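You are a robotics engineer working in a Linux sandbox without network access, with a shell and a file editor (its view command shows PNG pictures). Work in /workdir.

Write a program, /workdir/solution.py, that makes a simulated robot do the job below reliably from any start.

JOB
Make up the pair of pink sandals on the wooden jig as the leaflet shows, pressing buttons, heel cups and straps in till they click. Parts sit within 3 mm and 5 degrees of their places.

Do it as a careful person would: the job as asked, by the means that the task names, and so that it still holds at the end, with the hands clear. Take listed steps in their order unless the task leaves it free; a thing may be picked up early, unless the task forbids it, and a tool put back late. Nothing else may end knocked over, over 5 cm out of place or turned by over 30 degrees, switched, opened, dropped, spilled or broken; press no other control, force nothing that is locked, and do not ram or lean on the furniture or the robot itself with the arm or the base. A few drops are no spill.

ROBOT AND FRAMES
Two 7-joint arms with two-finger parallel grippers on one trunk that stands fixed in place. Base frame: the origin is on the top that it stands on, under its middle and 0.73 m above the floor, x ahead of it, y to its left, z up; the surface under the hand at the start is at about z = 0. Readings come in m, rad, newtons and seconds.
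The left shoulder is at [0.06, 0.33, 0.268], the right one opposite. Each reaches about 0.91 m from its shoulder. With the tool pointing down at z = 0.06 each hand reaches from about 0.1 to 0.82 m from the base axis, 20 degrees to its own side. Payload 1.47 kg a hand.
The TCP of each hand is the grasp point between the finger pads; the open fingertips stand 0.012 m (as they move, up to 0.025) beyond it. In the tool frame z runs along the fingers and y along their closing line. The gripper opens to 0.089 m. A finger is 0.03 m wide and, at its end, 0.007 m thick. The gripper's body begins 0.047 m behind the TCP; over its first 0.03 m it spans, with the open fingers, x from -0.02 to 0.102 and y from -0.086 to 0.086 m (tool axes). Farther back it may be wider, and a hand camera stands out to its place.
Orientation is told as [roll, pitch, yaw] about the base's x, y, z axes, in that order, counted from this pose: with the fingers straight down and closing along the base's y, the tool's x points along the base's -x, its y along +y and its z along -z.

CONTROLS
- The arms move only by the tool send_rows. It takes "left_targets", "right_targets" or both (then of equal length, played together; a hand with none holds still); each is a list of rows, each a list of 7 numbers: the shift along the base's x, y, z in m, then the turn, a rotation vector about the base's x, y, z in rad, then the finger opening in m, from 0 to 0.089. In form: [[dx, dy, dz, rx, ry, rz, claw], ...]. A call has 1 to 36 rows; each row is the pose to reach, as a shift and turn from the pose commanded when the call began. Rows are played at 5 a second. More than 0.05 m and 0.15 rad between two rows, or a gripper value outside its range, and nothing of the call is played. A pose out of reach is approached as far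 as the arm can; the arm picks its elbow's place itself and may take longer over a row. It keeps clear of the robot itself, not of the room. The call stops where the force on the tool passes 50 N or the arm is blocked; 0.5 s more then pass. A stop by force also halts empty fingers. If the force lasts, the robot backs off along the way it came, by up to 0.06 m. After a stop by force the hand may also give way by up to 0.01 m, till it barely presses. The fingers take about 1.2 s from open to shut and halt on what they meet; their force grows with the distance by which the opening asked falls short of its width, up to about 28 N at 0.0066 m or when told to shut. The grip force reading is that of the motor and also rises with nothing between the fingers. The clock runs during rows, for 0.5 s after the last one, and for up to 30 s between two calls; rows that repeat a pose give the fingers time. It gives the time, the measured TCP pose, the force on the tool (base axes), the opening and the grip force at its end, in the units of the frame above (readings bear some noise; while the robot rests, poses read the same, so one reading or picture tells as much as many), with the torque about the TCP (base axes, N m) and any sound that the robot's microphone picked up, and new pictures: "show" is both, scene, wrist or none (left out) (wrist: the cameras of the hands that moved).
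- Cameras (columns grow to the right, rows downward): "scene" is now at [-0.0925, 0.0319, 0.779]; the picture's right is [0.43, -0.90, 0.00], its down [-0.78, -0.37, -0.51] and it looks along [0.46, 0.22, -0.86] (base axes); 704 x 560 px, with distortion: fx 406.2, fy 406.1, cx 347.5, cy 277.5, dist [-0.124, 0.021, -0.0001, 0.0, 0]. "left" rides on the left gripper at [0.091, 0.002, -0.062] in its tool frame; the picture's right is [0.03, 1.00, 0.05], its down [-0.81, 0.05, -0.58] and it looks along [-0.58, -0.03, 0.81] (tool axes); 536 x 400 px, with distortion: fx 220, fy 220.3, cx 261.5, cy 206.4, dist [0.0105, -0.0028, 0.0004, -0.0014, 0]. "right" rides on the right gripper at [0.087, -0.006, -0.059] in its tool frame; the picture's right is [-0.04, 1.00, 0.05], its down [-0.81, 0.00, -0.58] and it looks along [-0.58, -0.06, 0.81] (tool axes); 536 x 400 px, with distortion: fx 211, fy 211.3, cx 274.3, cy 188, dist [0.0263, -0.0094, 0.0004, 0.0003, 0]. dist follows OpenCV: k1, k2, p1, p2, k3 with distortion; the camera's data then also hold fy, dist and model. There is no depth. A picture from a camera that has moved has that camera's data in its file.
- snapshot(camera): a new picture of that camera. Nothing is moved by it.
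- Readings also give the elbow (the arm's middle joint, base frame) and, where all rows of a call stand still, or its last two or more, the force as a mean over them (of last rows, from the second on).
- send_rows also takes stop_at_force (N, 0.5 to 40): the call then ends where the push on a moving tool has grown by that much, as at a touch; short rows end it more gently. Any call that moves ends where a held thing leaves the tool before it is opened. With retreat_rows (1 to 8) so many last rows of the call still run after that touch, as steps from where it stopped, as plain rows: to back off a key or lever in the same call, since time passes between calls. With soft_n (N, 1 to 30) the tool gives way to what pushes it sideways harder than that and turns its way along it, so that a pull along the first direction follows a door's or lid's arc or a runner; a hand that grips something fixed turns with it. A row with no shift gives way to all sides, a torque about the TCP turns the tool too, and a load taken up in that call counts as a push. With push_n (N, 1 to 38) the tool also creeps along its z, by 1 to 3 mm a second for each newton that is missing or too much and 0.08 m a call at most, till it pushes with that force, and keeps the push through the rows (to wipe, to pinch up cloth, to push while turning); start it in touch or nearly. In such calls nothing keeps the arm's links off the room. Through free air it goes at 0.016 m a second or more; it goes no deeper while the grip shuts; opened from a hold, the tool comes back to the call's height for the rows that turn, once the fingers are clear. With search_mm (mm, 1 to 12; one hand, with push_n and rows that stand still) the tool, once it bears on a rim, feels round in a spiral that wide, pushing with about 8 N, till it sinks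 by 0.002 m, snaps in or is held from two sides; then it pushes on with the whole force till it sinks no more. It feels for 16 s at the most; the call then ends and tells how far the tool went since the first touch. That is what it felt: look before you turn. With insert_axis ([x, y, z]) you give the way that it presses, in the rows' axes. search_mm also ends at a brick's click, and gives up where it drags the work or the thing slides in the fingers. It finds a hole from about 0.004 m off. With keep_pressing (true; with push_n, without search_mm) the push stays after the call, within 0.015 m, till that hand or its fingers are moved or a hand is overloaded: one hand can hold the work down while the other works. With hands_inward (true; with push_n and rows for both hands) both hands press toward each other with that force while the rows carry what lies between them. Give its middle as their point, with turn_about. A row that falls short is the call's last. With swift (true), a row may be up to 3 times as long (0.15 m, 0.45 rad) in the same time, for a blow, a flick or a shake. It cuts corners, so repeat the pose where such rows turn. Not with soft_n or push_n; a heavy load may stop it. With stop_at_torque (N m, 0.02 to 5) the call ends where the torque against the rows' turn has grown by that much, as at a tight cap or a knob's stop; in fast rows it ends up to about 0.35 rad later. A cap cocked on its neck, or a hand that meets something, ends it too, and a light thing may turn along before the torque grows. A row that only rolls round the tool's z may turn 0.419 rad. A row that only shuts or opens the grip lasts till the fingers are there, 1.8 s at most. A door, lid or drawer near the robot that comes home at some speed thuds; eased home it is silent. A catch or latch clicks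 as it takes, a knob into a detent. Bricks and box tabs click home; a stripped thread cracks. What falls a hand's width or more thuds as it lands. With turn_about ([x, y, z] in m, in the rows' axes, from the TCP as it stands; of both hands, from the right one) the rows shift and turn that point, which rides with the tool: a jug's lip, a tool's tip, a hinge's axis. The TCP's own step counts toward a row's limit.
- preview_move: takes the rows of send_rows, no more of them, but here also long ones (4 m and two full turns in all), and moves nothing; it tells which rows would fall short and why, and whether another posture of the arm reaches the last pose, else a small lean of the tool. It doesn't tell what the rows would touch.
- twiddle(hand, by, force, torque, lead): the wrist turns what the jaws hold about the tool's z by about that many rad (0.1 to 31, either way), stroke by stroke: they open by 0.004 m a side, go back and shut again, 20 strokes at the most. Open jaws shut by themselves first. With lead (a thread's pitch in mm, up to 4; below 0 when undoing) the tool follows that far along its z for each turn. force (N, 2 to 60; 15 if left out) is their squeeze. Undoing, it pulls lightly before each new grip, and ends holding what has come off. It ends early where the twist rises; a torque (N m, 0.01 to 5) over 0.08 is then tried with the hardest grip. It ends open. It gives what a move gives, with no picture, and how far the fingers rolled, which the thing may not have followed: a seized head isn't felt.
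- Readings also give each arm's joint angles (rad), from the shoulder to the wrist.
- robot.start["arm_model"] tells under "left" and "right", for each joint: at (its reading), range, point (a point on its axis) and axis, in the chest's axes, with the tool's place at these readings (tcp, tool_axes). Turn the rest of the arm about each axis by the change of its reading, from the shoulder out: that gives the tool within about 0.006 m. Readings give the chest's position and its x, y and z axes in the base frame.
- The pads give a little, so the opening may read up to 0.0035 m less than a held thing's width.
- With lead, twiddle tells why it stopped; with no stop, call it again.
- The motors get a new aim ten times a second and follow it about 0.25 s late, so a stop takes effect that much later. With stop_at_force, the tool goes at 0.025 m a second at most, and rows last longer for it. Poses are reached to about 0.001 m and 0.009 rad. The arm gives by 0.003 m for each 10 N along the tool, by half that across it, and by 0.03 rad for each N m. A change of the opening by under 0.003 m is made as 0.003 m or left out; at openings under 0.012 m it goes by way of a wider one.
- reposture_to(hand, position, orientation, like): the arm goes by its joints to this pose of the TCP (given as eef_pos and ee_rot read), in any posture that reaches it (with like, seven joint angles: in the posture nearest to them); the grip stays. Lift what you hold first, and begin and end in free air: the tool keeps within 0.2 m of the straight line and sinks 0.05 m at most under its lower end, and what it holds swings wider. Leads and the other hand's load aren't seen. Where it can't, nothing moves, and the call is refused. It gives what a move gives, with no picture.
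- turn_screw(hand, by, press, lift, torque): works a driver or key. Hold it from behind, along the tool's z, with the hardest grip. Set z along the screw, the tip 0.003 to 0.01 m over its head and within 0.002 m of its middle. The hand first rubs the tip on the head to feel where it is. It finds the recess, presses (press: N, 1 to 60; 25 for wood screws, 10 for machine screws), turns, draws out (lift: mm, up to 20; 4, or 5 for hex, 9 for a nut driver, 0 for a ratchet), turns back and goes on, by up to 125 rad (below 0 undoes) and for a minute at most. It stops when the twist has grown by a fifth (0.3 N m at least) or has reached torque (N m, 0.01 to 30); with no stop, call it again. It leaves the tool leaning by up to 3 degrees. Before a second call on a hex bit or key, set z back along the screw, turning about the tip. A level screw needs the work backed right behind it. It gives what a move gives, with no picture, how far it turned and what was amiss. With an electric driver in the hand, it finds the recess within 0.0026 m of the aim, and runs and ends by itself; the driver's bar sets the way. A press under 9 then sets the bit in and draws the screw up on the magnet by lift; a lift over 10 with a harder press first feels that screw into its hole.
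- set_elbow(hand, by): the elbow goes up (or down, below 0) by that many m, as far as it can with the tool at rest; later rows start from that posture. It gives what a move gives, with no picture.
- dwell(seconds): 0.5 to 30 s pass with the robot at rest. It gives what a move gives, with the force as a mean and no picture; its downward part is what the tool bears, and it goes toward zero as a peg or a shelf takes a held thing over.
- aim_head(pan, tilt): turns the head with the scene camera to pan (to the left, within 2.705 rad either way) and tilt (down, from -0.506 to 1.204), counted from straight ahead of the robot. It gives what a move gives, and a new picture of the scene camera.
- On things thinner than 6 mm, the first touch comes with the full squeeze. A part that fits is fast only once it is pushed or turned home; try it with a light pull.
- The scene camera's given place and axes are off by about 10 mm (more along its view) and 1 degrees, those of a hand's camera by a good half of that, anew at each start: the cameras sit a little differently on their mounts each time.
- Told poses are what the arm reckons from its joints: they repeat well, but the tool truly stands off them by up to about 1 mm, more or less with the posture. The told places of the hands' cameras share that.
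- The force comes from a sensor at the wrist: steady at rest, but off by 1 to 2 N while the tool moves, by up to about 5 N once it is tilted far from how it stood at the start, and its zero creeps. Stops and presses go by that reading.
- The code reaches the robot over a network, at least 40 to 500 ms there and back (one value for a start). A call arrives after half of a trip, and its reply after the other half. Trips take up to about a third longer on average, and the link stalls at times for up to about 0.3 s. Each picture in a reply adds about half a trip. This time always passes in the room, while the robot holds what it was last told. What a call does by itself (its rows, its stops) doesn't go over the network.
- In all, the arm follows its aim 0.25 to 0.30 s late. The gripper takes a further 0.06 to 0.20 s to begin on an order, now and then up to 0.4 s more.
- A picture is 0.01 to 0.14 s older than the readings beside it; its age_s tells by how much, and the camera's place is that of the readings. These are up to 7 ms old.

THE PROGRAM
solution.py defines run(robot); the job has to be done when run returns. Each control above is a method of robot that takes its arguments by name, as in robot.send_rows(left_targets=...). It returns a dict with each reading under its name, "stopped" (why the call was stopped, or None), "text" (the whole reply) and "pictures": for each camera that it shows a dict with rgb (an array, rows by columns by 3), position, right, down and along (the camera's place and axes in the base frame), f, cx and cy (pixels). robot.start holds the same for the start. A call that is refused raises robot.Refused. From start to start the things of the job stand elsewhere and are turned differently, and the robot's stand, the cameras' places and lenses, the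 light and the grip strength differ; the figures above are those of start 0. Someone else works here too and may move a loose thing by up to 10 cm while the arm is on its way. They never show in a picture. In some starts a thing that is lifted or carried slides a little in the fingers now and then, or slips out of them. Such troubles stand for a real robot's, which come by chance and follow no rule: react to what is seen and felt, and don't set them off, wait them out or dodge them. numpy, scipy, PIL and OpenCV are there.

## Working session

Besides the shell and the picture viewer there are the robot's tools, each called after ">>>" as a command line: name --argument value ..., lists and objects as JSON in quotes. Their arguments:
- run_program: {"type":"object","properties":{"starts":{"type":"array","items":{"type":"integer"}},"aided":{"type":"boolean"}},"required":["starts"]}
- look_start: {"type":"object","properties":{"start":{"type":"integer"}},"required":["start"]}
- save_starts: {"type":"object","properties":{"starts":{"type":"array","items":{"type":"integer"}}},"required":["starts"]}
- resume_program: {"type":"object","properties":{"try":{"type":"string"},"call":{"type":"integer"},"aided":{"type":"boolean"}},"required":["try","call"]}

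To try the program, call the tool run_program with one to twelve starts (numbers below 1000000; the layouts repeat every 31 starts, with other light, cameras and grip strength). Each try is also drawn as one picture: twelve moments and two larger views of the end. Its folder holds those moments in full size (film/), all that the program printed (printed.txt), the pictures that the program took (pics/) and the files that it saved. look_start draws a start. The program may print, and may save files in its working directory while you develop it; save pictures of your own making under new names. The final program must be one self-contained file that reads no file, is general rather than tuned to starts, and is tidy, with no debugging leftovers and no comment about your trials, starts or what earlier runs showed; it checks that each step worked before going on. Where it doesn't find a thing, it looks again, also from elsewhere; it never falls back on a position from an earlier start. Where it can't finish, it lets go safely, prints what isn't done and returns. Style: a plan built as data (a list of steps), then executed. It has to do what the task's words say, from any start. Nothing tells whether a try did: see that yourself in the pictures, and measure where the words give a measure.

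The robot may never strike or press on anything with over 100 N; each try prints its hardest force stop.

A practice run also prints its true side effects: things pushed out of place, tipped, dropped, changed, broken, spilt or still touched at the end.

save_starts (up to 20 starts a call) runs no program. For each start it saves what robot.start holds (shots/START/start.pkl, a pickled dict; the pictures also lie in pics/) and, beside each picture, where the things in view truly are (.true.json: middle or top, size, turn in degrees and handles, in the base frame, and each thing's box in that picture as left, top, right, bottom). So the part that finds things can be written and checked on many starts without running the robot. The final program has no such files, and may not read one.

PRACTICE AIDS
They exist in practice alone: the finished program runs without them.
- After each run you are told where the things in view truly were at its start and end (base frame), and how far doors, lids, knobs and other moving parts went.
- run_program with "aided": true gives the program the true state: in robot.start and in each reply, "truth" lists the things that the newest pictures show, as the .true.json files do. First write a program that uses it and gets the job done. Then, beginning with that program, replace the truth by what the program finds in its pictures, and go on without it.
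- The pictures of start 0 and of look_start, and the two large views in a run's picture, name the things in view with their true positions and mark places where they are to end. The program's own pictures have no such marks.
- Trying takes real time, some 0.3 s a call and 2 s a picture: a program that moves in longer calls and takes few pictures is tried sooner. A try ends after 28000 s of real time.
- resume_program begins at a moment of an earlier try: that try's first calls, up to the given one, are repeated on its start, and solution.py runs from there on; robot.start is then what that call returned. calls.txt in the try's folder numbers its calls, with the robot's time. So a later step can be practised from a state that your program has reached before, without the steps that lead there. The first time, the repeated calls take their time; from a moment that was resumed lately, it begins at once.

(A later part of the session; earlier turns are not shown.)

```bash
cd /workdir && cat src/20_arm.py && cat src/90_run.py
```

```text
# ---------------------------------------------------------------- arms

DOWN = np.diag([-1.0, 1.0, -1.0])
WRIST = 0.247  # from the TCP back to the wrist's knuckle
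SAG = 0.05  # how far the elbow may sink on the way
GIVE = 0.27 * MM  # how far the wrist yields to each newton along the tool
JOINT_GIVE = np.array([0.75, 0.8, 1.6, 1.6, 1.6, 1, 0]) * 1e-3  # how far the joints yield to each newton metre


class Setback(Exception):
    """An action did not go as it should; the step is begun again from a fresh look."""


def flipped(joints):
    """Whether the wrist is turned over, so that it bulges out beyond the hand."""
    return joints[5] < 0 and abs(joints[4]) > np.pi / 2


def plain(joints):
    """Of the two sets of shoulder angles for one posture, that with the upper arm less rolled."""
    other = np.r_[wrapped(joints[:3] * (1, -1, 1) + (np.pi, 0, np.pi)), joints[3:]]
    return other if abs(joints[2]) > np.pi / 2 else joints


class Arm:
    """One arm with its camera. Poses are true ones: the readings, corrected by the calibration."""

    def __init__(self, robot, name):
        self.robot, self.name = robot, name
        start = robot.start
        chest = frame(start["chest position"], np.array(start["chest axes"]).T)
        model = start["arm_model"][name]
        self.zero, self.limits = np.array(model["at"]), np.array(model["range"]).T + [[0.07], [-0.07]]
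        self.pivots, self.axes = apply(chest, model["point"]), unit(model["axis"] @ chest[:3, :3].T)
        self.home = chest @ frame(model["tcp"], rot(rotvec(np.array(model["tool_axes"]).T)))
        self.shoulder = self.pivots[0]
        self.joint_errors, self.gains = np.zeros(7), np.ones(3, np.float32)
        self.clicks = self.losses = self.free_readings = 0
        self.read(start)
        self.aim, self.claw = self.told, min(self.opening, WIDE_OPEN)
        self.mount = self.told_mount = inv(self.told) @ told_camera(start["pictures"][name])

    def read(self, reply):
        self.joints = np.array(reply[self.name + "_joint angles"])
        turn = Rotation.from_euler("xyz", reply[self.name + "_ee_rot"]).as_matrix()
        self.told = frame(reply[self.name + "_eef_pos"], turn @ DOWN)
        self.opening, self.squeeze = reply[self.name + "_width"], reply[self.name + "_gripper_force"]
        self.force = np.array(reply[self.name + "_ft_force"])
        self.stopped = reply["stopped"] or ("the arm fell short" if "out of reach" in reply["text"] else None)
        self.clicks += any(sound in str(reply.get("heard")) for sound in ("snap", "click"))
        self.losses += "left the tool" in str(self.stopped)

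    @property
    def pose(self):
        return nudged(self.told, self.chain(self.joints)[2] @ self.joint_errors)

    def chain(self, joints):
        """The tool's pose, the joints' places and the Jacobian at these joint angles."""
        turn, shift, pivots, axes = np.eye(3), np.zeros(3), np.zeros((7, 3)), np.zeros((7, 3))
        for k in range(7):
            pivots[k], axes[k] = turn @ self.pivots[k] + shift, turn @ self.axes[k]
            turn = turn @ rot(self.axes[k] * (joints[k] - self.zero[k]))
            shift = pivots[k] - turn @ self.pivots[k]
        tool = frame(shift, turn) @ self.home
        return tool, pivots, np.r_[np.cross(axes, tool[:3, 3] - pivots).T, axes.T]

    def solve(self, goal, joints):
        """Joint angles for the goal, found from the given ones with the elbow kept up; or None."""
        low, high = self.limits
        joints = np.clip(plain(joints), low, high)
        for count in range(40):
            tool, _, jacobian = self.chain(joints)
            weights = np.array([1, 1, 1, .2, .2, .2])
            error, jacobian = gap(goal, tool) * weights, jacobian * weights[:, None]
            wish = -0.5 * joints[2] * np.eye(7)[2] * (count < 20)
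            for _ in range(2):
                step = wish + jacobian.T @ np.linalg.solve(jacobian @ jacobian.T + 1e-4 * np.eye(6),
                                                           error - jacobian @ wish)
                held = ((joints <= low) & (step < 0)) | ((joints >= high) & (step > 0))
                jacobian[:, held] = 0
            if abs(step).max() < 0.002:
                break
            joints = np.clip(joints + step * min(1, 0.5 / abs(step).max()), low, high)
        return joints if norm(error) < 0.001 else None

    def strain(self, tools):
        """A rough cost of each tool pose: the arm stretched or folded, or the wrist near the end of its roll."""
        axis = tools[..., :3, 2]
        knuckle = tools[..., :3, 3] - WRIST * axis - self.shoulder
        outward = unit(knuckle * (1, 1, 0))
        outward = unit(outward - axis * (outward * axis).sum(-1, keepdims=True))
        stretch, roll = norm(knuckle - 0.076 * outward, axis=-1), (tools[..., :3, 0] * outward).sum(-1)
        return (np.interp(stretch, (0.155, 0.182, 0.26, 0.56, 0.655), (3, 0.6, 0, 0, 0.6), np.inf, np.inf)
                + np.interp(roll, (-0.98, -0.85), (0.6, 0)))

    def intrusion(self, points):
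        """For each set of points on this hand, how deep the deepest lies in the head's post or an arm's stand."""
        other_arm = self.shoulder[:2] * (1, -1), np.interp(points[..., 2], (0.1, 0.18), (0.065, 0.125))
        posts = (self.shoulder[:2], 0.065), ((0, 0), 0.06), other_arm
        return np.max([(radius - norm(points[..., :2] - place, axis=-1)).max(-1) for place, radius in posts], 0)

    def posture(self, goal):
        """Comfortable joint angles for the goal, or None."""
        if np.isinf(self.strain(goal)):
            return None
        heading = bearing(apply(goal, -Z * WRIST) - self.shoulder)
        seed = np.array([heading * self.axes[0, 2], 0.2, 0, 2, 0, 1.2, 0])
        roll = wrapped(bearing(goal[:3, 0]) - bearing(self.chain(seed)[0][:3, 0]))
        roll *= np.sign(self.chain(seed)[2][5, 6])
        rolls = [roll] if abs(roll) < 2.2 else [roll, roll - np.sign(roll) * 2 * np.pi]
        found = [self.solve(goal, np.r_[seed[:6], roll]) for roll in rolls]
        found = [q for q in found if q is not None and q[3] > 0.62 and abs(q[4]) < 2.2 and not flipped(q)]
        return min(found, key=lambda q: abs(q[2]) + 0.06 * abs(q[6] - self.joints[6]), default=None)

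    def curves(self, goal, joints):
        """Two ways to the goal: level, with the tool turning about the vertical, and the way of the joints."""
        if (start := self.solve(self.pose, self.joints)) is None:
            start = plain(self.joints)
        count = int(max(abs(joints - start).max() / 0.08, norm(gap(goal, self.pose)[:3]) / 0.016)) + 3
        jointed = np.array([self.pose] + [self.chain(q)[0] for q in np.linspace(start, joints, count)[1:-1]] + [goal])
        yaw = sum(gap(b, a)[5] for a, b in itertools.pairwise(jointed))
        *_, sine, cosine = Rotation.from_rotvec(gap(goal, self.pose)[3:]).as_quat()
        yaw += wrapped(2 * np.arctan2(sine, cosine) - yaw)
        tilt, level = rotvec(rot(-Z * yaw) @ goal[:3, :3] @ self.pose[:3, :3].T), jointed.copy()
        level[:, :3, :3] = [rot(Z * yaw * share) @ rot(tilt * share) for share in np.linspace(0, 1, count)]
        level[:, :3, :3] @= self.pose[:3, :3]
        level[:, :3, 3] += WRIST * (level - jointed)[:, :3, 2]
        level[:, 2, 3] = np.linspace(self.pose[2, 3], goal[2, 3], count)
        return level, jointed

    def aims(self, legs, pace):
        """Aims at even steps along each leg, which is a pose to go straight to or a curve of poses."""
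        error = self.chain(self.joints)[2] @ self.joint_errors
        aims = [self.aim]
        for leg in legs:
            knots = [aims[-1]] + [nudged(pose, -error) for pose in np.reshape(leg, (-1, 4, 4))]
            steps = np.array([gap(b, a) for a, b in itertools.pairwise(knots)])
            lengths = np.maximum(norm(steps[:, :3], axis=1) / pace, norm(steps[:, 3:], axis=1) / 0.145) + 1e-6
            ends = np.r_[0, np.cumsum(lengths)]
            for station in np.linspace(0, ends[-1], int(ends[-1]) + 2)[1:]:
                k = np.searchsorted(ends, station) - 1
                aims.append(nudged(knots[k], steps[k] * (station - ends[k]) / lengths[k]))
        return aims[1:] or aims

    def rows(self, aims):
        """The aims as the robot takes them; turns count on beyond a half turn."""
        rows, last = [], np.zeros(3)
        for aim in aims:
            shift, turn = np.split(gap(aim, self.aim), 2)
            last = turn - 2 * np.pi * unit(turn) * (norm(turn - last) > np.pi)
            rows.append([*shift.tolist(), *last.tolist(), self.claw])
        return {self.name + "_targets": rows}

    def move(self, *legs, claw=None, pace=0.048, rest=0, **options):
        """Moves along the legs, then stands for rest rows; tells whether it got through without a stop."""
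        if claw is not None:
            self.claw = float(np.clip(claw, 0, WIDE_OPEN))
        aims = self.aims(legs, pace)
        return self.play(aims + aims[-1:] * rest, **options)

    def play(self, aims, **options):
        for first in range(0, len(aims), 36):
            batch = aims[first:first + 36]
            self.read(self.robot.send_rows(**self.rows(batch), **options))
            self.track(batch[-1])
            if self.stopped:
                return False
        return True

    def track(self, aim):
        """Keeps up with the commanded pose, which the robot doesn't tell: a mean of where the free tool stands."""
        lag = gap(self.told, aim)
        if self.stopped or norm((lag - self.yielding(self.force))[:3]) > 0.006:
            self.aim, self.free_readings = nudged(self.told, -self.yielding(self.force)), 0
        elif norm(self.force) < 3:
            self.free_readings += 1
            self.aim = nudged(aim, lag / min(self.free_readings, 5))
        else:
            self.aim = aim

    def yielding(self, force):
        """The step by which the tool gives way to a force."""
        jacobian, axis = self.chain(self.joints)[2], self.told[:3, 2]
        return jacobian @ (JOINT_GIVE * (force @ jacobian[:3])) + np.r_[GIVE * (force @ axis) * axis, 0, 0, 0]

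    def shifted(self, by, push=0):
        """A leg that moves the commanded pose by a vector, and then on so as to push down so many newtons harder."""
        goal = nudged(self.aim, gap(self.pose, self.told) + np.r_[by, 0, 0, 0])
        return [goal, nudged(goal, self.yielding(-Z * push))]

    def dab(self, leg):
        """Goes along the leg and, after a moment, straight back."""
        aims = self.aims([leg], 0.012)
        self.play([*aims, aims[-1], self.aim])

    def settle(self, goal):
        """Goes to a goal close by, and makes up for what the joints fall short of it sideways."""
        through = self.move(goal, pace=0.01)
        for _ in range(3):
            miss = gap(goal, self.pose)[:3] * (1, 1, 0)
            through = through and (norm(miss) < 0.4 * MM or self.move(self.shifted(0.8 * miss)))
        if not through:
            raise Setback(self.stopped)

    def sag(self, joints):
        """How far the elbow is below the highest place that it could swing to."""
        pivots = self.chain(joints)[1] - self.shoulder
        line = unit(pivots[5])
        spoke = pivots[3] - line * (pivots[3] @ line)
        return norm(spoke) * norm(line[:2]) - spoke[2]

    def raise_elbow(self):
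        if (sag := self.sag(self.joints)) > SAG / 2:
            self.read(self.robot.set_elbow(hand=self.name, by=float(sag)))
            self.track(self.aim)

    def course(self, aims):
        """The postures in which the arm will come to the aims, one after the other."""
        joints, postures = self.joints, []
        for aim in aims:
            for _ in range(2):
                tool, _, jacobian = self.chain(joints)
                joints = joints + np.linalg.pinv(jacobian, 1e-3) @ gap(aim, tool)
            postures.append(joints)
        return postures

    def cruise(self, legs, pace):
        """Goes along the legs till the elbow, which drifts on the way, needs raising; tells whether it arrived."""
        aims, limit = self.aims(legs, pace), self.sag(self.joints) + SAG
        count = next((k for k, joints in enumerate(self.course(aims), 1) if self.sag(joints) > limit), len(aims))
        if not self.play(aims[:count]):
            raise Setback(self.stopped)
        return count == len(aims)

    def can_follow(self, *legs):
        aims = self.aims(legs, 0.048)
        return "fall short" not in self.robot.preview_move(**self.rows(aims[::-(len(aims) // 36 + 1)][::-1]))["text"]

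    def would_flip(self, legs):
        return flipped(self.course(self.aims(legs, 0.048))[-1])

    def swing(self, goal, joints):
        """Goes to the goal by the joints, into the posture nearest to the given one."""
        angles = Rotation.from_matrix(goal[:3, :3] @ DOWN).as_euler("xyz")
        self.read(self.robot.reposture_to(hand=self.name, position=goal[:3, 3].tolist(),
                                          orientation=angles.tolist(), like=joints.tolist()))
        self.aim, self.free_readings = goal, 2

    def lookout(self, heading, distance, turn, lean, height):
        """A tool pose by its place about the arm's stand; angles are in degrees."""
        place = self.shoulder * (1, 1, 0) + rot(Z * heading * DEG) @ (distance, 0, height)
        return frame(place, rot(Z * (heading + turn) * DEG) @ rot(Y * lean * DEG) @ DOWN)

    def aloft(self, pose, height):
        """The pose lifted to a height, upright, and at an easy distance from the arm's stand."""
        place = self.shoulder + 0.36 * unit((apply(pose, -0.2 * Z) - self.shoulder) * (1, 1, 0))
        return at_height(frame(place, levelling(-pose[:3, 2]) @ pose[:3, :3]), height)

    def facing(self, target, distance, yaw, lean):
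        """The tool pose in which the camera looks at the target, leaning from straight down toward yaw."""
        axis = self.mount[:3, 2]
        turn = rot(Z * yaw) @ rot(Y * (np.arctan2(-axis[0], axis[2]) - lean)) @ DOWN
        return frame(target - turn @ apply(self.mount, Z * distance), turn)

    def look(self):
        return View(self, self.robot.snapshot(camera=self.name)["pictures"][self.name])


# ---------------------------------------------------------------- the plan

Step = namedtuple("Step", "action seat")

# The leaflet, picture by picture: the part, the layers that it goes on, and its places on the left sandal.
LEAFLET = [("outsole", ["jig"], [(0, SANDAL_OFFSET)]),
           ("midsole", ["outsole"], [(0, 0)]),
           ("footbed", ["outsole", "midsole"], [(0, 0)]),
           ("button", ["footbed"], DOWELS),
           ("heel cup", ["footbed"], DOWELS[:1]),
           ("buckle strap", ["footbed"], [STRAPS["buckle strap"]["at"]]),
           ("flower strap", ["footbed"], [STRAPS["flower strap"]["at"]])]
PLAN = [Step(action, Seat(kind, sandal, layers[0], (*place, sum(THICKNESS[layer] for layer in layers))))
        for kind, layers, places in LEAFLET for sandal in SIDES for place in places
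        for action in (["place"] if kind in SOLES else ["place", "press"])]
ATTEMPTS = 15  # for each step
SURVEY_EVERY = 6  # attempts at one step


def describe(step):
    sandal = {LEFT: "left", RIGHT: "right"}[step.seat.sandal]
    return f"{step.action} the {step.seat.kind} of the {sandal} sandal"


def open_steps(bench):
    """The steps of the plan that are still to do."""
    parts = {part.seat: part for part in bench.parts} if bench else {}
    return [step for step in PLAN
            if step.seat not in parts or (step.action == "press" and not parts[step.seat].clicked)]


def run(robot):
    maker, attempts = Maker(robot), Counter()

    def attempt(action, *arguments):
        try:
            action(*arguments)
        except (Setback, robot.Refused, ValueError, IndexError, cv2.error) as setback:
            print(f"Setback: {setback}")
            return False
        return True

    while (steps := open_steps(maker.bench)) and attempts[steps[0]] < ATTEMPTS:
        attempts[steps[0]] += 1
        note("=====", describe(steps[0]))
        if maker.bench is None or attempts[steps[0]] % SURVEY_EVERY == 0:
            attempt(maker.survey)
        elif not attempt(getattr(maker, steps[0].action), steps[0].seat):
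            for remedy in (maker.put_back, maker.let_go, maker.seek_strays):
                attempt(remedy)
    for arm in maker.arms:
        attempt(maker.park, arm)
    print("Not done: " + "; ".join(map(describe, steps)) if steps else "Both sandals are made up.")
```

```bash
cd /workdir && cat src/50_bench.py && cat t84.py && cat mkres.py
```

```text
# ---------------------------------------------------------------- the bench

KIT = Counter({("button", 0): 4, **{(kind, 0): 2 for kind in UPPERS},
               **{key: 1 for key in itertools.product(SOLES, SIDES)}})
WORK_AREA = (-0.1, -0.65), (0.98, 1.078)
WALL_GAP, CLUTTER_HEIGHT = 0.045, 0.06
MARGINS = SNUG, NEAR, WIDE = 0, 0.0075, 0.02


class Bench:
    """The jig, the racks, the parts that have been found, and a chart of everything else.

    For each cell, the chart has the height of what stands there (heights) or may stand there (doubts),
    whether a part can be put down there (usable), and how likely a dropped one would be lost (hazards).
    """

    def __init__(self, jig, parts):
        self.jig, self.parts, self.racks = jig, parts, []
        self.scale, self.table = jig.scale, jig.pose[2, 3]
        self.grid = Grid((-0.7, -1.1), (0.5, 1.1), 0.0025, self.jig.pose)
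        self.places = self.grid.places(np.stack(np.indices(self.grid.size), -1))
        self.heights = np.zeros(self.grid.size, np.float32)
        self.doubts = self.usable = self.hazards = self.heights

    @property
    def missing(self):
        return KIT - Counter((part.kind, part.side) for part in self.parts)

    def lacks(self, kinds):
        return any(kind in kinds for kind, _ in self.missing)

    def admit(self, found, least):
        """Adds those of the found parts that are missing, the surest first."""
        for part in sorted(found, key=lambda part: -part.score):
            twice = any(other.kind == part.kind and norm(other.middle - part.middle) < 0.012 for other in self.parts)
            if part.score > least and (part.kind, part.side) in self.missing and not twice:
                self.parts.append(part)

    def take_stock(self, views, low, high):
        """Adds those missing parts that the views show between two corners."""
        found = []
        for level in LEVELS:
            if self.lacks(SOLES):
                found += find_soles(views, low, high, self.jig, self.parts, *level)
                self.admit(found, SURE)
        for material, kinds in COLOURED.items():
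            search = find_small_parts(views, material, low, high, self.jig, self.parts)
            while self.lacks(kinds) and (part := next(search, None)):
                found.append(part)
                if part.skin[:, 2].min() < self.table + 0.016:  # one that seems to float may be a trick of the views
                    self.admit([part], SURE)
        self.admit(found, LIKELY)

    def clutter(self, views, known):
        """The cells that don't look like the bare top, although none of the known things is in the way."""
        votes, weights = 0, 1e-6
        for view in views:
            colours, weight = view.flatten(np.dstack([view.rgb, cover(view, known)]), self.grid, 0.006)
            red, green, blue = np.log(colours[..., :3] + 10).transpose(2, 0, 1)
            weight = cv2.erode(weight ** 3 * (colours[..., 3] == 0), None)
            smooth = cv2.morphologyEx(green, cv2.MORPH_GRADIENT, np.ones((3, 3))) < 0.15
            votes, weights = votes + weight * smooth * (np.hypot(red - green, blue - green) < 0.22), weights + weight
        strange = ndimage.binary_closing((votes / weights < 0.3) & (weights > 0.01), iterations=2)
        return ndimage.binary_opening(strange, iterations=4)

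    def chart(self, views, arms):
        """Charts the racks, other loose things, and the leaflets that lean in a row against the wall."""
        self.racks, leaflet = find_racks(views, self.jig), find_leaflet(views, self.jig)
        clutter = self.clutter(views, self.parts + self.racks + [self.jig, leaflet])
        for part in self.parts + self.racks:
            clutter &= ~self.grid.hull(part.skin)
        depth, width, top = np.multiply(LEAFLET_SIZE, MM * leaflet.scale)
        x, y, _ = apply(inv(leaflet.pose), self.places).transpose(2, 0, 1)
        own = (x / depth).clip(0, 1) * top * (abs(y) < width / 2 + self.grid.step)
        x, y, _ = apply(inv(self.jig.pose), self.places).transpose(2, 0, 1)
        x -= (inv(self.jig.pose) @ leaflet.pose)[0, 3]
        middles = np.array([part.middle for part in self.parts + [self.jig]])
        spread = abs(apply(inv(self.jig.pose), middles)[:, 1]).max() + 0.1
        others = (x / depth).clip(0, 1) * top * (abs(y) > spread)
        self.heights = np.maximum.reduce([own, others, (x > depth + WALL_GAP) | (abs(y) > abs(y).max() - 0.01)])
        self.doubts = CLUTTER_HEIGHT * clutter * (own == 0)
        self.hazards = ndimage.gaussian_filter(1.0 * ((x > 0) | clutter | (abs(y) > spread)), 0.075 / self.grid.step)
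        self.usable = self.grid.hull(np.vstack([middles] + [arm.shoulder for arm in arms])) & (abs(y) < spread - 0.1)

    def on(self, seat):
        return next((part for part in self.parts if part.seat == seat), None)

    def on_jig(self, part):
        return (abs(apply(inv(self.jig.pose), part.middle)[:2]) < np.multiply(JIG_SIZE, MM * self.scale / 2)).all()

    def confirm(self, views, part, least, slack=1):
        """Whether the views show the part about where it is thought to be; if so, its pose is put right."""
        screens = [other.triangles for other in self.parts if other is not part
                   and norm(other.middle - part.middle) < other.shape.radius + part.shape.radius + 0.05]
        lean = 0.001 if part.kind in (*SOLES, "jig") else 0.01
        slack = (.003, .003, .0004 * slack, lean * slack, lean * slack, .04 * (part.kind != "button"), 0)
        fits = [Fit(views, part.shape, part.pose, part.scale, slack, spans, screens) for spans in (SPANS, SPANS[2:])]
        fit = max(fits, key=lambda fit: fit.score)
        note("confirm", part.kind, fit.score, fit.count, gap(fit.pose, part.pose) * 1000, part=part, pose=fit.pose)
        if fit.score < least or fit.count < 12:
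            return False
        if part.kind == "button":
            seen = Part(part.kind, 0, fit)
            if button_by_hole(views, seen, screens) is not seen:
                return False
        part.pose = fit.pose
        return True


class Relief:
    """How high the bench is everywhere, with all parts on it but one, and that grown by some margins."""

    def __init__(self, bench, without=None):
        self.bench, heights = bench, np.zeros(bench.grid.size, np.float32)
        triangles = np.vstack([part.triangles for part in [bench.jig, *bench.racks, *bench.parts]
                               if part is not without])
        triangles = triangles[np.argsort(triangles[..., 2].max(1))]
        for corners, top in zip(bench.grid.cells(triangles)[..., ::-1].copy(), triangles[..., 2].max(1)):
            cv2.fillConvexPoly(heights, corners, top - bench.table)
        heights = np.maximum(heights, bench.heights).astype(np.float32)
        self.levels = {}
        for margin, doubt in zip(MARGINS, (0, 0.4, 1)):
            disc = cv2.getStructuringElement(cv2.MORPH_ELLIPSE, (2 * round(margin / bench.grid.step) + 1,) * 2)
            self.levels[margin] = cv2.dilate(np.maximum(heights, doubt * bench.doubts, dtype=np.float32), disc)

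    def sunk(self, points, margin):
        """For each set of points, how deep the deepest lies in the relief."""
        cells = self.bench.grid.cells(points)
        return (self.levels[margin][cells[..., 0], cells[..., 1]] - points[..., 2]).max(-1) + self.bench.table

    def free_spots(self, radius, arms, count):
        """Places spread over the bare top, each with at least this much room around it."""
        taken = (self.levels[NEAR] > MM) | (arms[0].intrusion(self.bench.places[:, :, None]) > -0.04)
        room = ndimage.distance_transform_edt(~taken) * self.bench.grid.step * self.bench.usable
        merit = np.where(room > radius, room.clip(0, radius + 0.04), -np.inf)
        merit -= 0.1 * norm(self.bench.places - self.bench.jig.middle, axis=2)
        spots = []
        while len(spots) < count and np.isfinite(merit.max()):
            spots.append(self.bench.places.reshape(-1, 3)[merit.argmax()])
            merit[norm(self.bench.places - spots[-1], axis=2) < 0.08] = -np.inf
        return spots


exec(open('dev/replay.py').read())
def note(*a,**k): pass
b,arms=pickle.load(open('/tmp/flip203.pkl','rb'));M=Scout.__new__(Scout);M.bench,M.arms,M.hold=b,arms,None;a=arms[0]
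for nm,h in (('aloftpos',frame(a.aloft(a.pose,.34)[:3,3],a.pose[:3,:3])),('up',at_height(a.pose,.34)),('up.25',at_height(a.pose,.25))):
    q=a.solve(h,a.joints);print(nm,q,q is not None and [M.route(a,c) is not None for c in a.curves(h,q)])
b,arms,part,seat,mis=pickle.load(open('/tmp/stuck662.pkl','rb'));P=Planner(b,arms,part,mis)
print(apply(inv(b.jig.pose),part.middle),part.pose[2,:3],P.relief.sunk(part.skin,SNUG))
c=b.grid.cells(part.middle);print((b.heights[c[0]-24:c[0]+40:8,c[1]-16:c[1]+20:4]*100).astype(int));print(b.doubts[c[0]-24:c[0]+40,c[1]-16:c[1]+20].mean())
sk=apply(inv(b.jig.pose),part.skin);print(sk.min(0)*1000,sk.max(0)*1000)
for hd in range(150,301,30):
    way=rot(Z*hd*DEG)@X;S=list(P.strokes(way,.06));print(hd,round(P.relief.sunk(np.vstack([part.skin+s*.06*way for s in(.5,1)]),SNUG),3),len(S))
# mkres.py RUN FROM NSTEPS : dev/state.py restores the Maker as at the first place/press from call FROM on
exec(open('dev/again.py').read())
import base64,lzma
_p=print
def print(*a):
    if not str(a[0]).startswith('Setback'): _p(*a)
RUN=sys.argv[1]
def hook(F):
    Arm.__getstate__=lambda s:{k:v for k,v in s.__dict__.items() if k!='robot'}
    Part.__getstate__=lambda s:{k:v for k,v in s.__dict__.items() if k!='shape'}
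    def wrap(f):
        def g(self,seat):
            if F.n>=int(sys.argv[2]):
                b=self.bench;done=len(PLAN)-len(open_steps(b));del b.places;b.hazards=b.hazards.round(2).astype('f4');b.heights=b.heights.round(3).astype('f4')
                d=base64.b64encode(lzma.compress(pickle.dumps({k:v for k,v in self.__dict__.items() if k!='robot'}))).decode()
                open('dev/state.py','w').write(f'''STATE={d!r}
import base64,lzma,io
PLAN=PLAN[:{done}+{sys.argv[3]}]
class U(pickle.Unpickler):
    def find_class(s,m,n): return globals()[n] if m=='__main__' else super().find_class(m,n)
def _init(s,robot):
    s.__dict__.update(U(io.BytesIO(lzma.decompress(base64.b64decode(STATE)))).load());s.robot=robot;b=s.bench
    for a in s.arms: a.robot=robot
    for p in b.parts+b.racks+[b.jig]+s.strays: p.shape=SHAPES[p.kind,p.side]
    b.places=b.grid.places(np.stack(np.indices(b.grid.size),-1));Rec.n={F.n}
Maker.__init__=_init
''');print('resume at',F.n,len(d),describe(open_steps(b)[0]));raise Done
            return f(self,seat)
        return g
    Maker.place=wrap(Maker.place);Maker.press=wrap(Maker.press)
again(RUN,hook)
```

```bash
cd /workdir && cp -r src src_063 && cat ed.py && OMP_NUM_THREADS=1 python t84.py; python lg.py 064_start203 780 830 | cut -c1-200 | head -50
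```

```text
def sub(f,*pairs):
    s=open(f).read()
    for a,b in zip(pairs[::2],pairs[1::2]):
        assert s.count(a)==1,(f,s.count(a),a[:70])
        s=s.replace(a,b)
    open(f,'w').write(s)
aloftpos None False
up [ 1.12 -0.95 -1.29  2.12 -2.98 -1.38  1.55] [True, True]
up.25 [-0.83  0.19  0.01  2.33 -2.51 -1.53  0.4 ] [True, True]
[ 0.29 -0.26  0.01] [ 1.   -0.01  0.02] 0.00019764040093173986
[[  0   0   0   0   0   0   0   0  15]
 [  0   0   0   0   0   0   0   0   0]
 [  0   0   0   0   0   0   0   0   0]
 [  0   0   0   0   0   0   0   0   0]
 [  0   0   0   0   0   0   0   0   0]
 [  0   0   0   0   0   0   0   0   0]
 [100 100 100 100 100 100 100 100 100]
 [100 100 100 100 100 100 100 100 100]]
0.0032291666666666666
[ 264.69 -278.87    0.06] [ 319.47 -233.41   19.2 ]
150 0.2 0
180 0.0 10
210 0.0 8
240 0.0 8
270 0.0 9
300 1.0 1
780 route 0.159 buckle strap 0.0
782 held buckle strap 0.418 0.462 [-0.12 0.39 0.02 -0.11 -4.38 4.26]
784 set -2.0 [0.25 -0.09 0.24 0.96 1.38 1.36] [-0.2 0. 0.3]
788 confirm buckle strap 0.609 157 [0.59 0.29 0.07 -0.21 -1.45 9.51] vs truth [-0.37 -0.75 -0.24] 180
788 transfer buckle strap left False 5.259 [0.41 0.61 0.02] [0.28 0.33 0.01] 0.045 30.012 60.0
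789 route 0.134 None 0.0
792 confirm buckle strap 0.815 200 [0.03 0.59 -0.05 -2.19 -0.5 0.72] vs truth [-0.33 -0.2 -0.29] 180
796 down [-0.35 0.05 -0.12 -2.91 2.4 -2.95] [-0.2 -0.1 -0.1]
798 grip 45.025 44.8 [-0.3 0.1 0.2]
801 held buckle strap 0.73 0.732 [0.29 -0.16 0.04 2.95 -2.01 -3.02]
802 route 0.172 buckle strap 0.001
804 held buckle strap 0.724 0.728 [0.42 -0.15 0.08 2.48 0.8 -5.48]
806 set -2.0 [0.2 -0.12 0.63 6.73 -3.16 1.43] [0. -0.2 0.3]
810 confirm buckle strap 0.678 182 [-0.32 0.19 -0.01 -0.74 -0.95 2.46] vs truth [-1.12 0.28 0.28] 90
810 transfer buckle strap left False 3.287 [0.28 0.35 0.01] [0.49 0.6 0.01] 0.045 60.042 30.0
811 route 0.149 None 0.0
812 PRINT Setback: the left arm finds no way up
812 ===== place the buckle strap of the left sandal
812 transfer buckle strap left False 4.137 [0.28 0.35 0.01] [0.49 0.6 0.01] 0.045 60.042 30.0
812 PRINT Setback: the left arm finds no way up
812 ===== place the buckle strap of the left sandal
812 transfer buckle strap left False 4.45 [0.28 0.35 0.01] [0.49 0.6 0.01] 0.045 30.042 60.0
812 PRINT Setback: the left arm finds no way up
812 ===== place the buckle strap of the left sandal
812 PRINT Setback: the left arm finds no way up
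812 ===== place the buckle strap of the left sandal
812 PRINT Setback: the left arm finds no way up
812 ===== place the buckle strap of the left sandal
812 transfer buckle strap right False 4.93 [0.28 0.35 0.01] [0.4 0.21 0.01] 0.045 0.069 0.026
812 PRINT Setback: the left arm finds no way up
812 ===== place the buckle strap of the left sandal
812 transfer buckle strap left False 5.3 [0.28 0.35 0.01] [0.49 0.6 0.01] 0.045 30.042 60.0
812 PRINT Setback: the left arm finds no way up
812 ===== place the buckle strap of the left sandal
812 transfer buckle strap right False 5.74 [0.28 0.35 0.01] [0.4 0.21 0.01] 0.045 0.069 0.026
812 PRINT Setback: the left arm finds no way up
812 ===== place the buckle strap of the left sandal
812 PRINT Setback: the left arm finds no way up
812 ===== place the buckle strap of the left sandal
812 PRINT Setback: the left arm finds no way up
812 ===== place the buckle strap of the left sandal
812 transfer buckle strap right False 6.01 [0.28 0.35 0.01] [0.43 0.18 0.01] 0.045 29.958 30.0
812 PRINT Setback: the left arm finds no way up
812 ===== place the buckle strap of the left sandal
812 transfer buckle strap right False 6.305 [0.28 0.35 0.01] [0.4 0.21 0.01] 0.045 0.069 0.026
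812 PRINT Setback: the left arm finds no way up
812 ===== place the buckle strap of the left sandal
812 transfer buckle strap left False 6.481 [0.28 0.35 0.01] [0.41 0.21 0.01] 0.045 30.042 30.0
812 PRINT Setback: the left arm finds no way up
812 PRINT Setback: the left arm finds no way up
```

```bash
cd /workdir && ls; ls runs | tail -15; ls runs/064_start205 | head; python lg.py 064_start205 600 720 | cut -c1-200 | head -50
```

```text
ba.py
build.py
c.py
dev
ed.py
ends.py
ends2.py
final_063.py
lg.py
log.txt
lst.py
mfit.py
mk.sh
mk2.py
mkres.py
mos.py
mv.py
pics
rect.py
rp.py
rps.py
runs
shots
solution.py
src
src_052
src_062
src_063
st.py
start0
t1.py
t10.py
t11.py
t12.py
t13.py
t14.py
t15.py
t16.py
t17.py
t18.py
t19.py
t2.py
t20.py
t21.py
t22.py
t23.py
t24.py
t25.py
t25b.py
t26.py
t27.py
t28.py
t29.py
t3.py
t30.py
t31.py
t32.py
t33.py
t34.py
t35.py
t36.py
t37.py
t38.py
t39.py
t4.py
t40.py
t41.py
t42.py
t43.py
t44.py
t45.py
t45b.py
t45c.py
t46.py
t47.py
t48.py
t49.py
t5.py
t50.py
t51.py
t52.py
t53.py
t54.py
t55.py
t56.py
t57.py
t58.py
t59.py
t6.py
t60.py
t61.py
t62.py
t63.py
t64.py
t65.py
t66.py
t67.py
t68.py
t69.py
t7.py
t70.py
t71.py
t72.py
t73.py
t74.py
t75.py
t76.py
t77.py
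t78.py
t79.py
t8.py
t80.py
t81.py
t82.py
t83.py
t84.py
t9.py
v
xlib.py
063_start195
063_start196
063_start197
064_start192
064_start198
064_start199
064_start200
064_start201
064_start202
064_start203
064_start204
064_start205
064_start206
064_start207
064_start208
calls.txt
film
film.png
log.txt
pics
printed.txt
rec.pkl
solution.py
600 held buckle strap 0.652 0.647 [0.18 0.26 0.17 5.87 -9.19 -0.84]
600 confirm footbed 0.928 195 [0.48 -0.3 0.01 -0. -0. 7.42] vs truth [0.49 0.15 0.96] 0
602 held buckle strap 0.689 0.695 [0.14 0.28 0.13 5.03 -11.97 1.42]
602 confirm footbed 0.957 187 [0.11 0.06 -0.01 0. 0. -0.47] vs truth [0.6 0.22 0.95] 0
604 push buckle strap 1.5 1.473 [0.08 0.56 1.47] [-0.2 -0.5 0.9]
608 confirm buckle strap 0.706 147 [-0.3 -0.65 0.05 -10.25 2.48 4.92] vs truth [-0.03 -0.3 1.03] 0
608 seated 1.844 [-0.33 -0.13 1.52 -11.67 6.65 0.01]
608 ===== press the buckle strap of the left sandal
610 route 0.119 None 0.0
614  > heard: snap
614 dab 1
615 ===== place the buckle strap of the right sandal
615 transfer buckle strap right False 4.335 [0.35 -0.42 0.] [0.36 -0.16 0.] 0.043 30.884 60.0
616 route 0.33 None 0.0
618 route 0.321 None 0.016
621 confirm buckle strap 0.678 179 [-0.46 -0.49 -0.06 -2.74 -2.96 7.22] vs truth [-0.02 -0.99 1.04] 90
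625 down [0.03 0.45 0.35 -3.39 -1.08 2.14] [-0.4 -0.1 -0.3]
627 grip 42.931 42.9 [0. -0.3 0.4]
630 held buckle strap 0.592 0.672 [0.11 -0.2 0.06 4.46 3.51 0.36]
631 route 0.329 buckle strap 0.0
634 route 0.339 buckle strap 0.001
635  > heard: thud | the held thing left the tool
635 PRINT Setback: the held thing left the tool
639 route 0.156 None 0.009
643 route 0.136 None 0.002
647 route 0.133 None 0.001
651 route 0.232 None 0.001
655 route 0.232 None 0.001
659 route 0.232 None 0.0
662 ===== place the buckle strap of the right sandal
662 PRINT Setback: the buckle strap leaves no room for a grip
663 route 0.231 None 0.0
667 route 0.236 None 0.0
670 ===== place the buckle strap of the right sandal
670 PRINT Setback: the buckle strap leaves no room for a grip
671 route 0.236 None 0.0
675 route 0.236 None 0.0
678 ===== place the buckle strap of the right sandal
678 PRINT Setback: the buckle strap leaves no room for a grip
679 route 0.236 None 0.0
683 route 0.236 None 0.0
686 ===== place the buckle strap of the right sandal
686 PRINT Setback: the buckle strap leaves no room for a grip
687 route 0.236 None 0.0
691 route 0.236 None 0.0
694 ===== place the buckle strap of the right sandal
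695 route 0.32 None 0.0
699 route 0.32 None 0.001
703 route 0.32 None 0.0
708 route 0.32 None 0.005
```

```bash
cd /workdir && cat rp.py; python rp.py 064_start205 3 1 642 646 650 654 658 662; ls runs/064_start205/film
```

```text
import pickle,sys,cv2,numpy as np
def load(run):
    out=[];f=open(f'runs/{run}/rec.pkl','rb')
    while True:
        try: r=pickle.load(f)
        except Exception: break
        if not isinstance(r[2],str): out.append(r)
    return out
if __name__=='__main__':
    # rp.py run cols scale calls...
    R=load(sys.argv[1]);cols=int(sys.argv[2]);sc=float(sys.argv[3]);ims=[]
    for n in map(int,sys.argv[4:]):
        while not R[n][2].get('pictures'): n-=1
        im=list(R[n][2]['pictures'].values())[0]['rgb'][...,::-1].copy();im=cv2.resize(im,(int(536*sc),int(400*sc)),interpolation=cv2.INTER_CUBIC if sc>1 else cv2.INTER_AREA)
        cv2.putText(im,str(n),(4,16),0,.55,(0,255,255),2);ims.append(im)
    ims+=[ims[0]*0]*(-len(ims)%cols);cv2.imwrite('v/a.png',np.vstack([np.hstack(ims[i:i+cols]) for i in range(0,len(ims),cols)]))
00_0s.png
01_37s.png
02_87s.png
03_150s.png
04_213s.png
05_301s.png
06_374s.png
07_522s.png
08_715s.png
09_893s.png
10_1057s.png
11_1224s.png
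```

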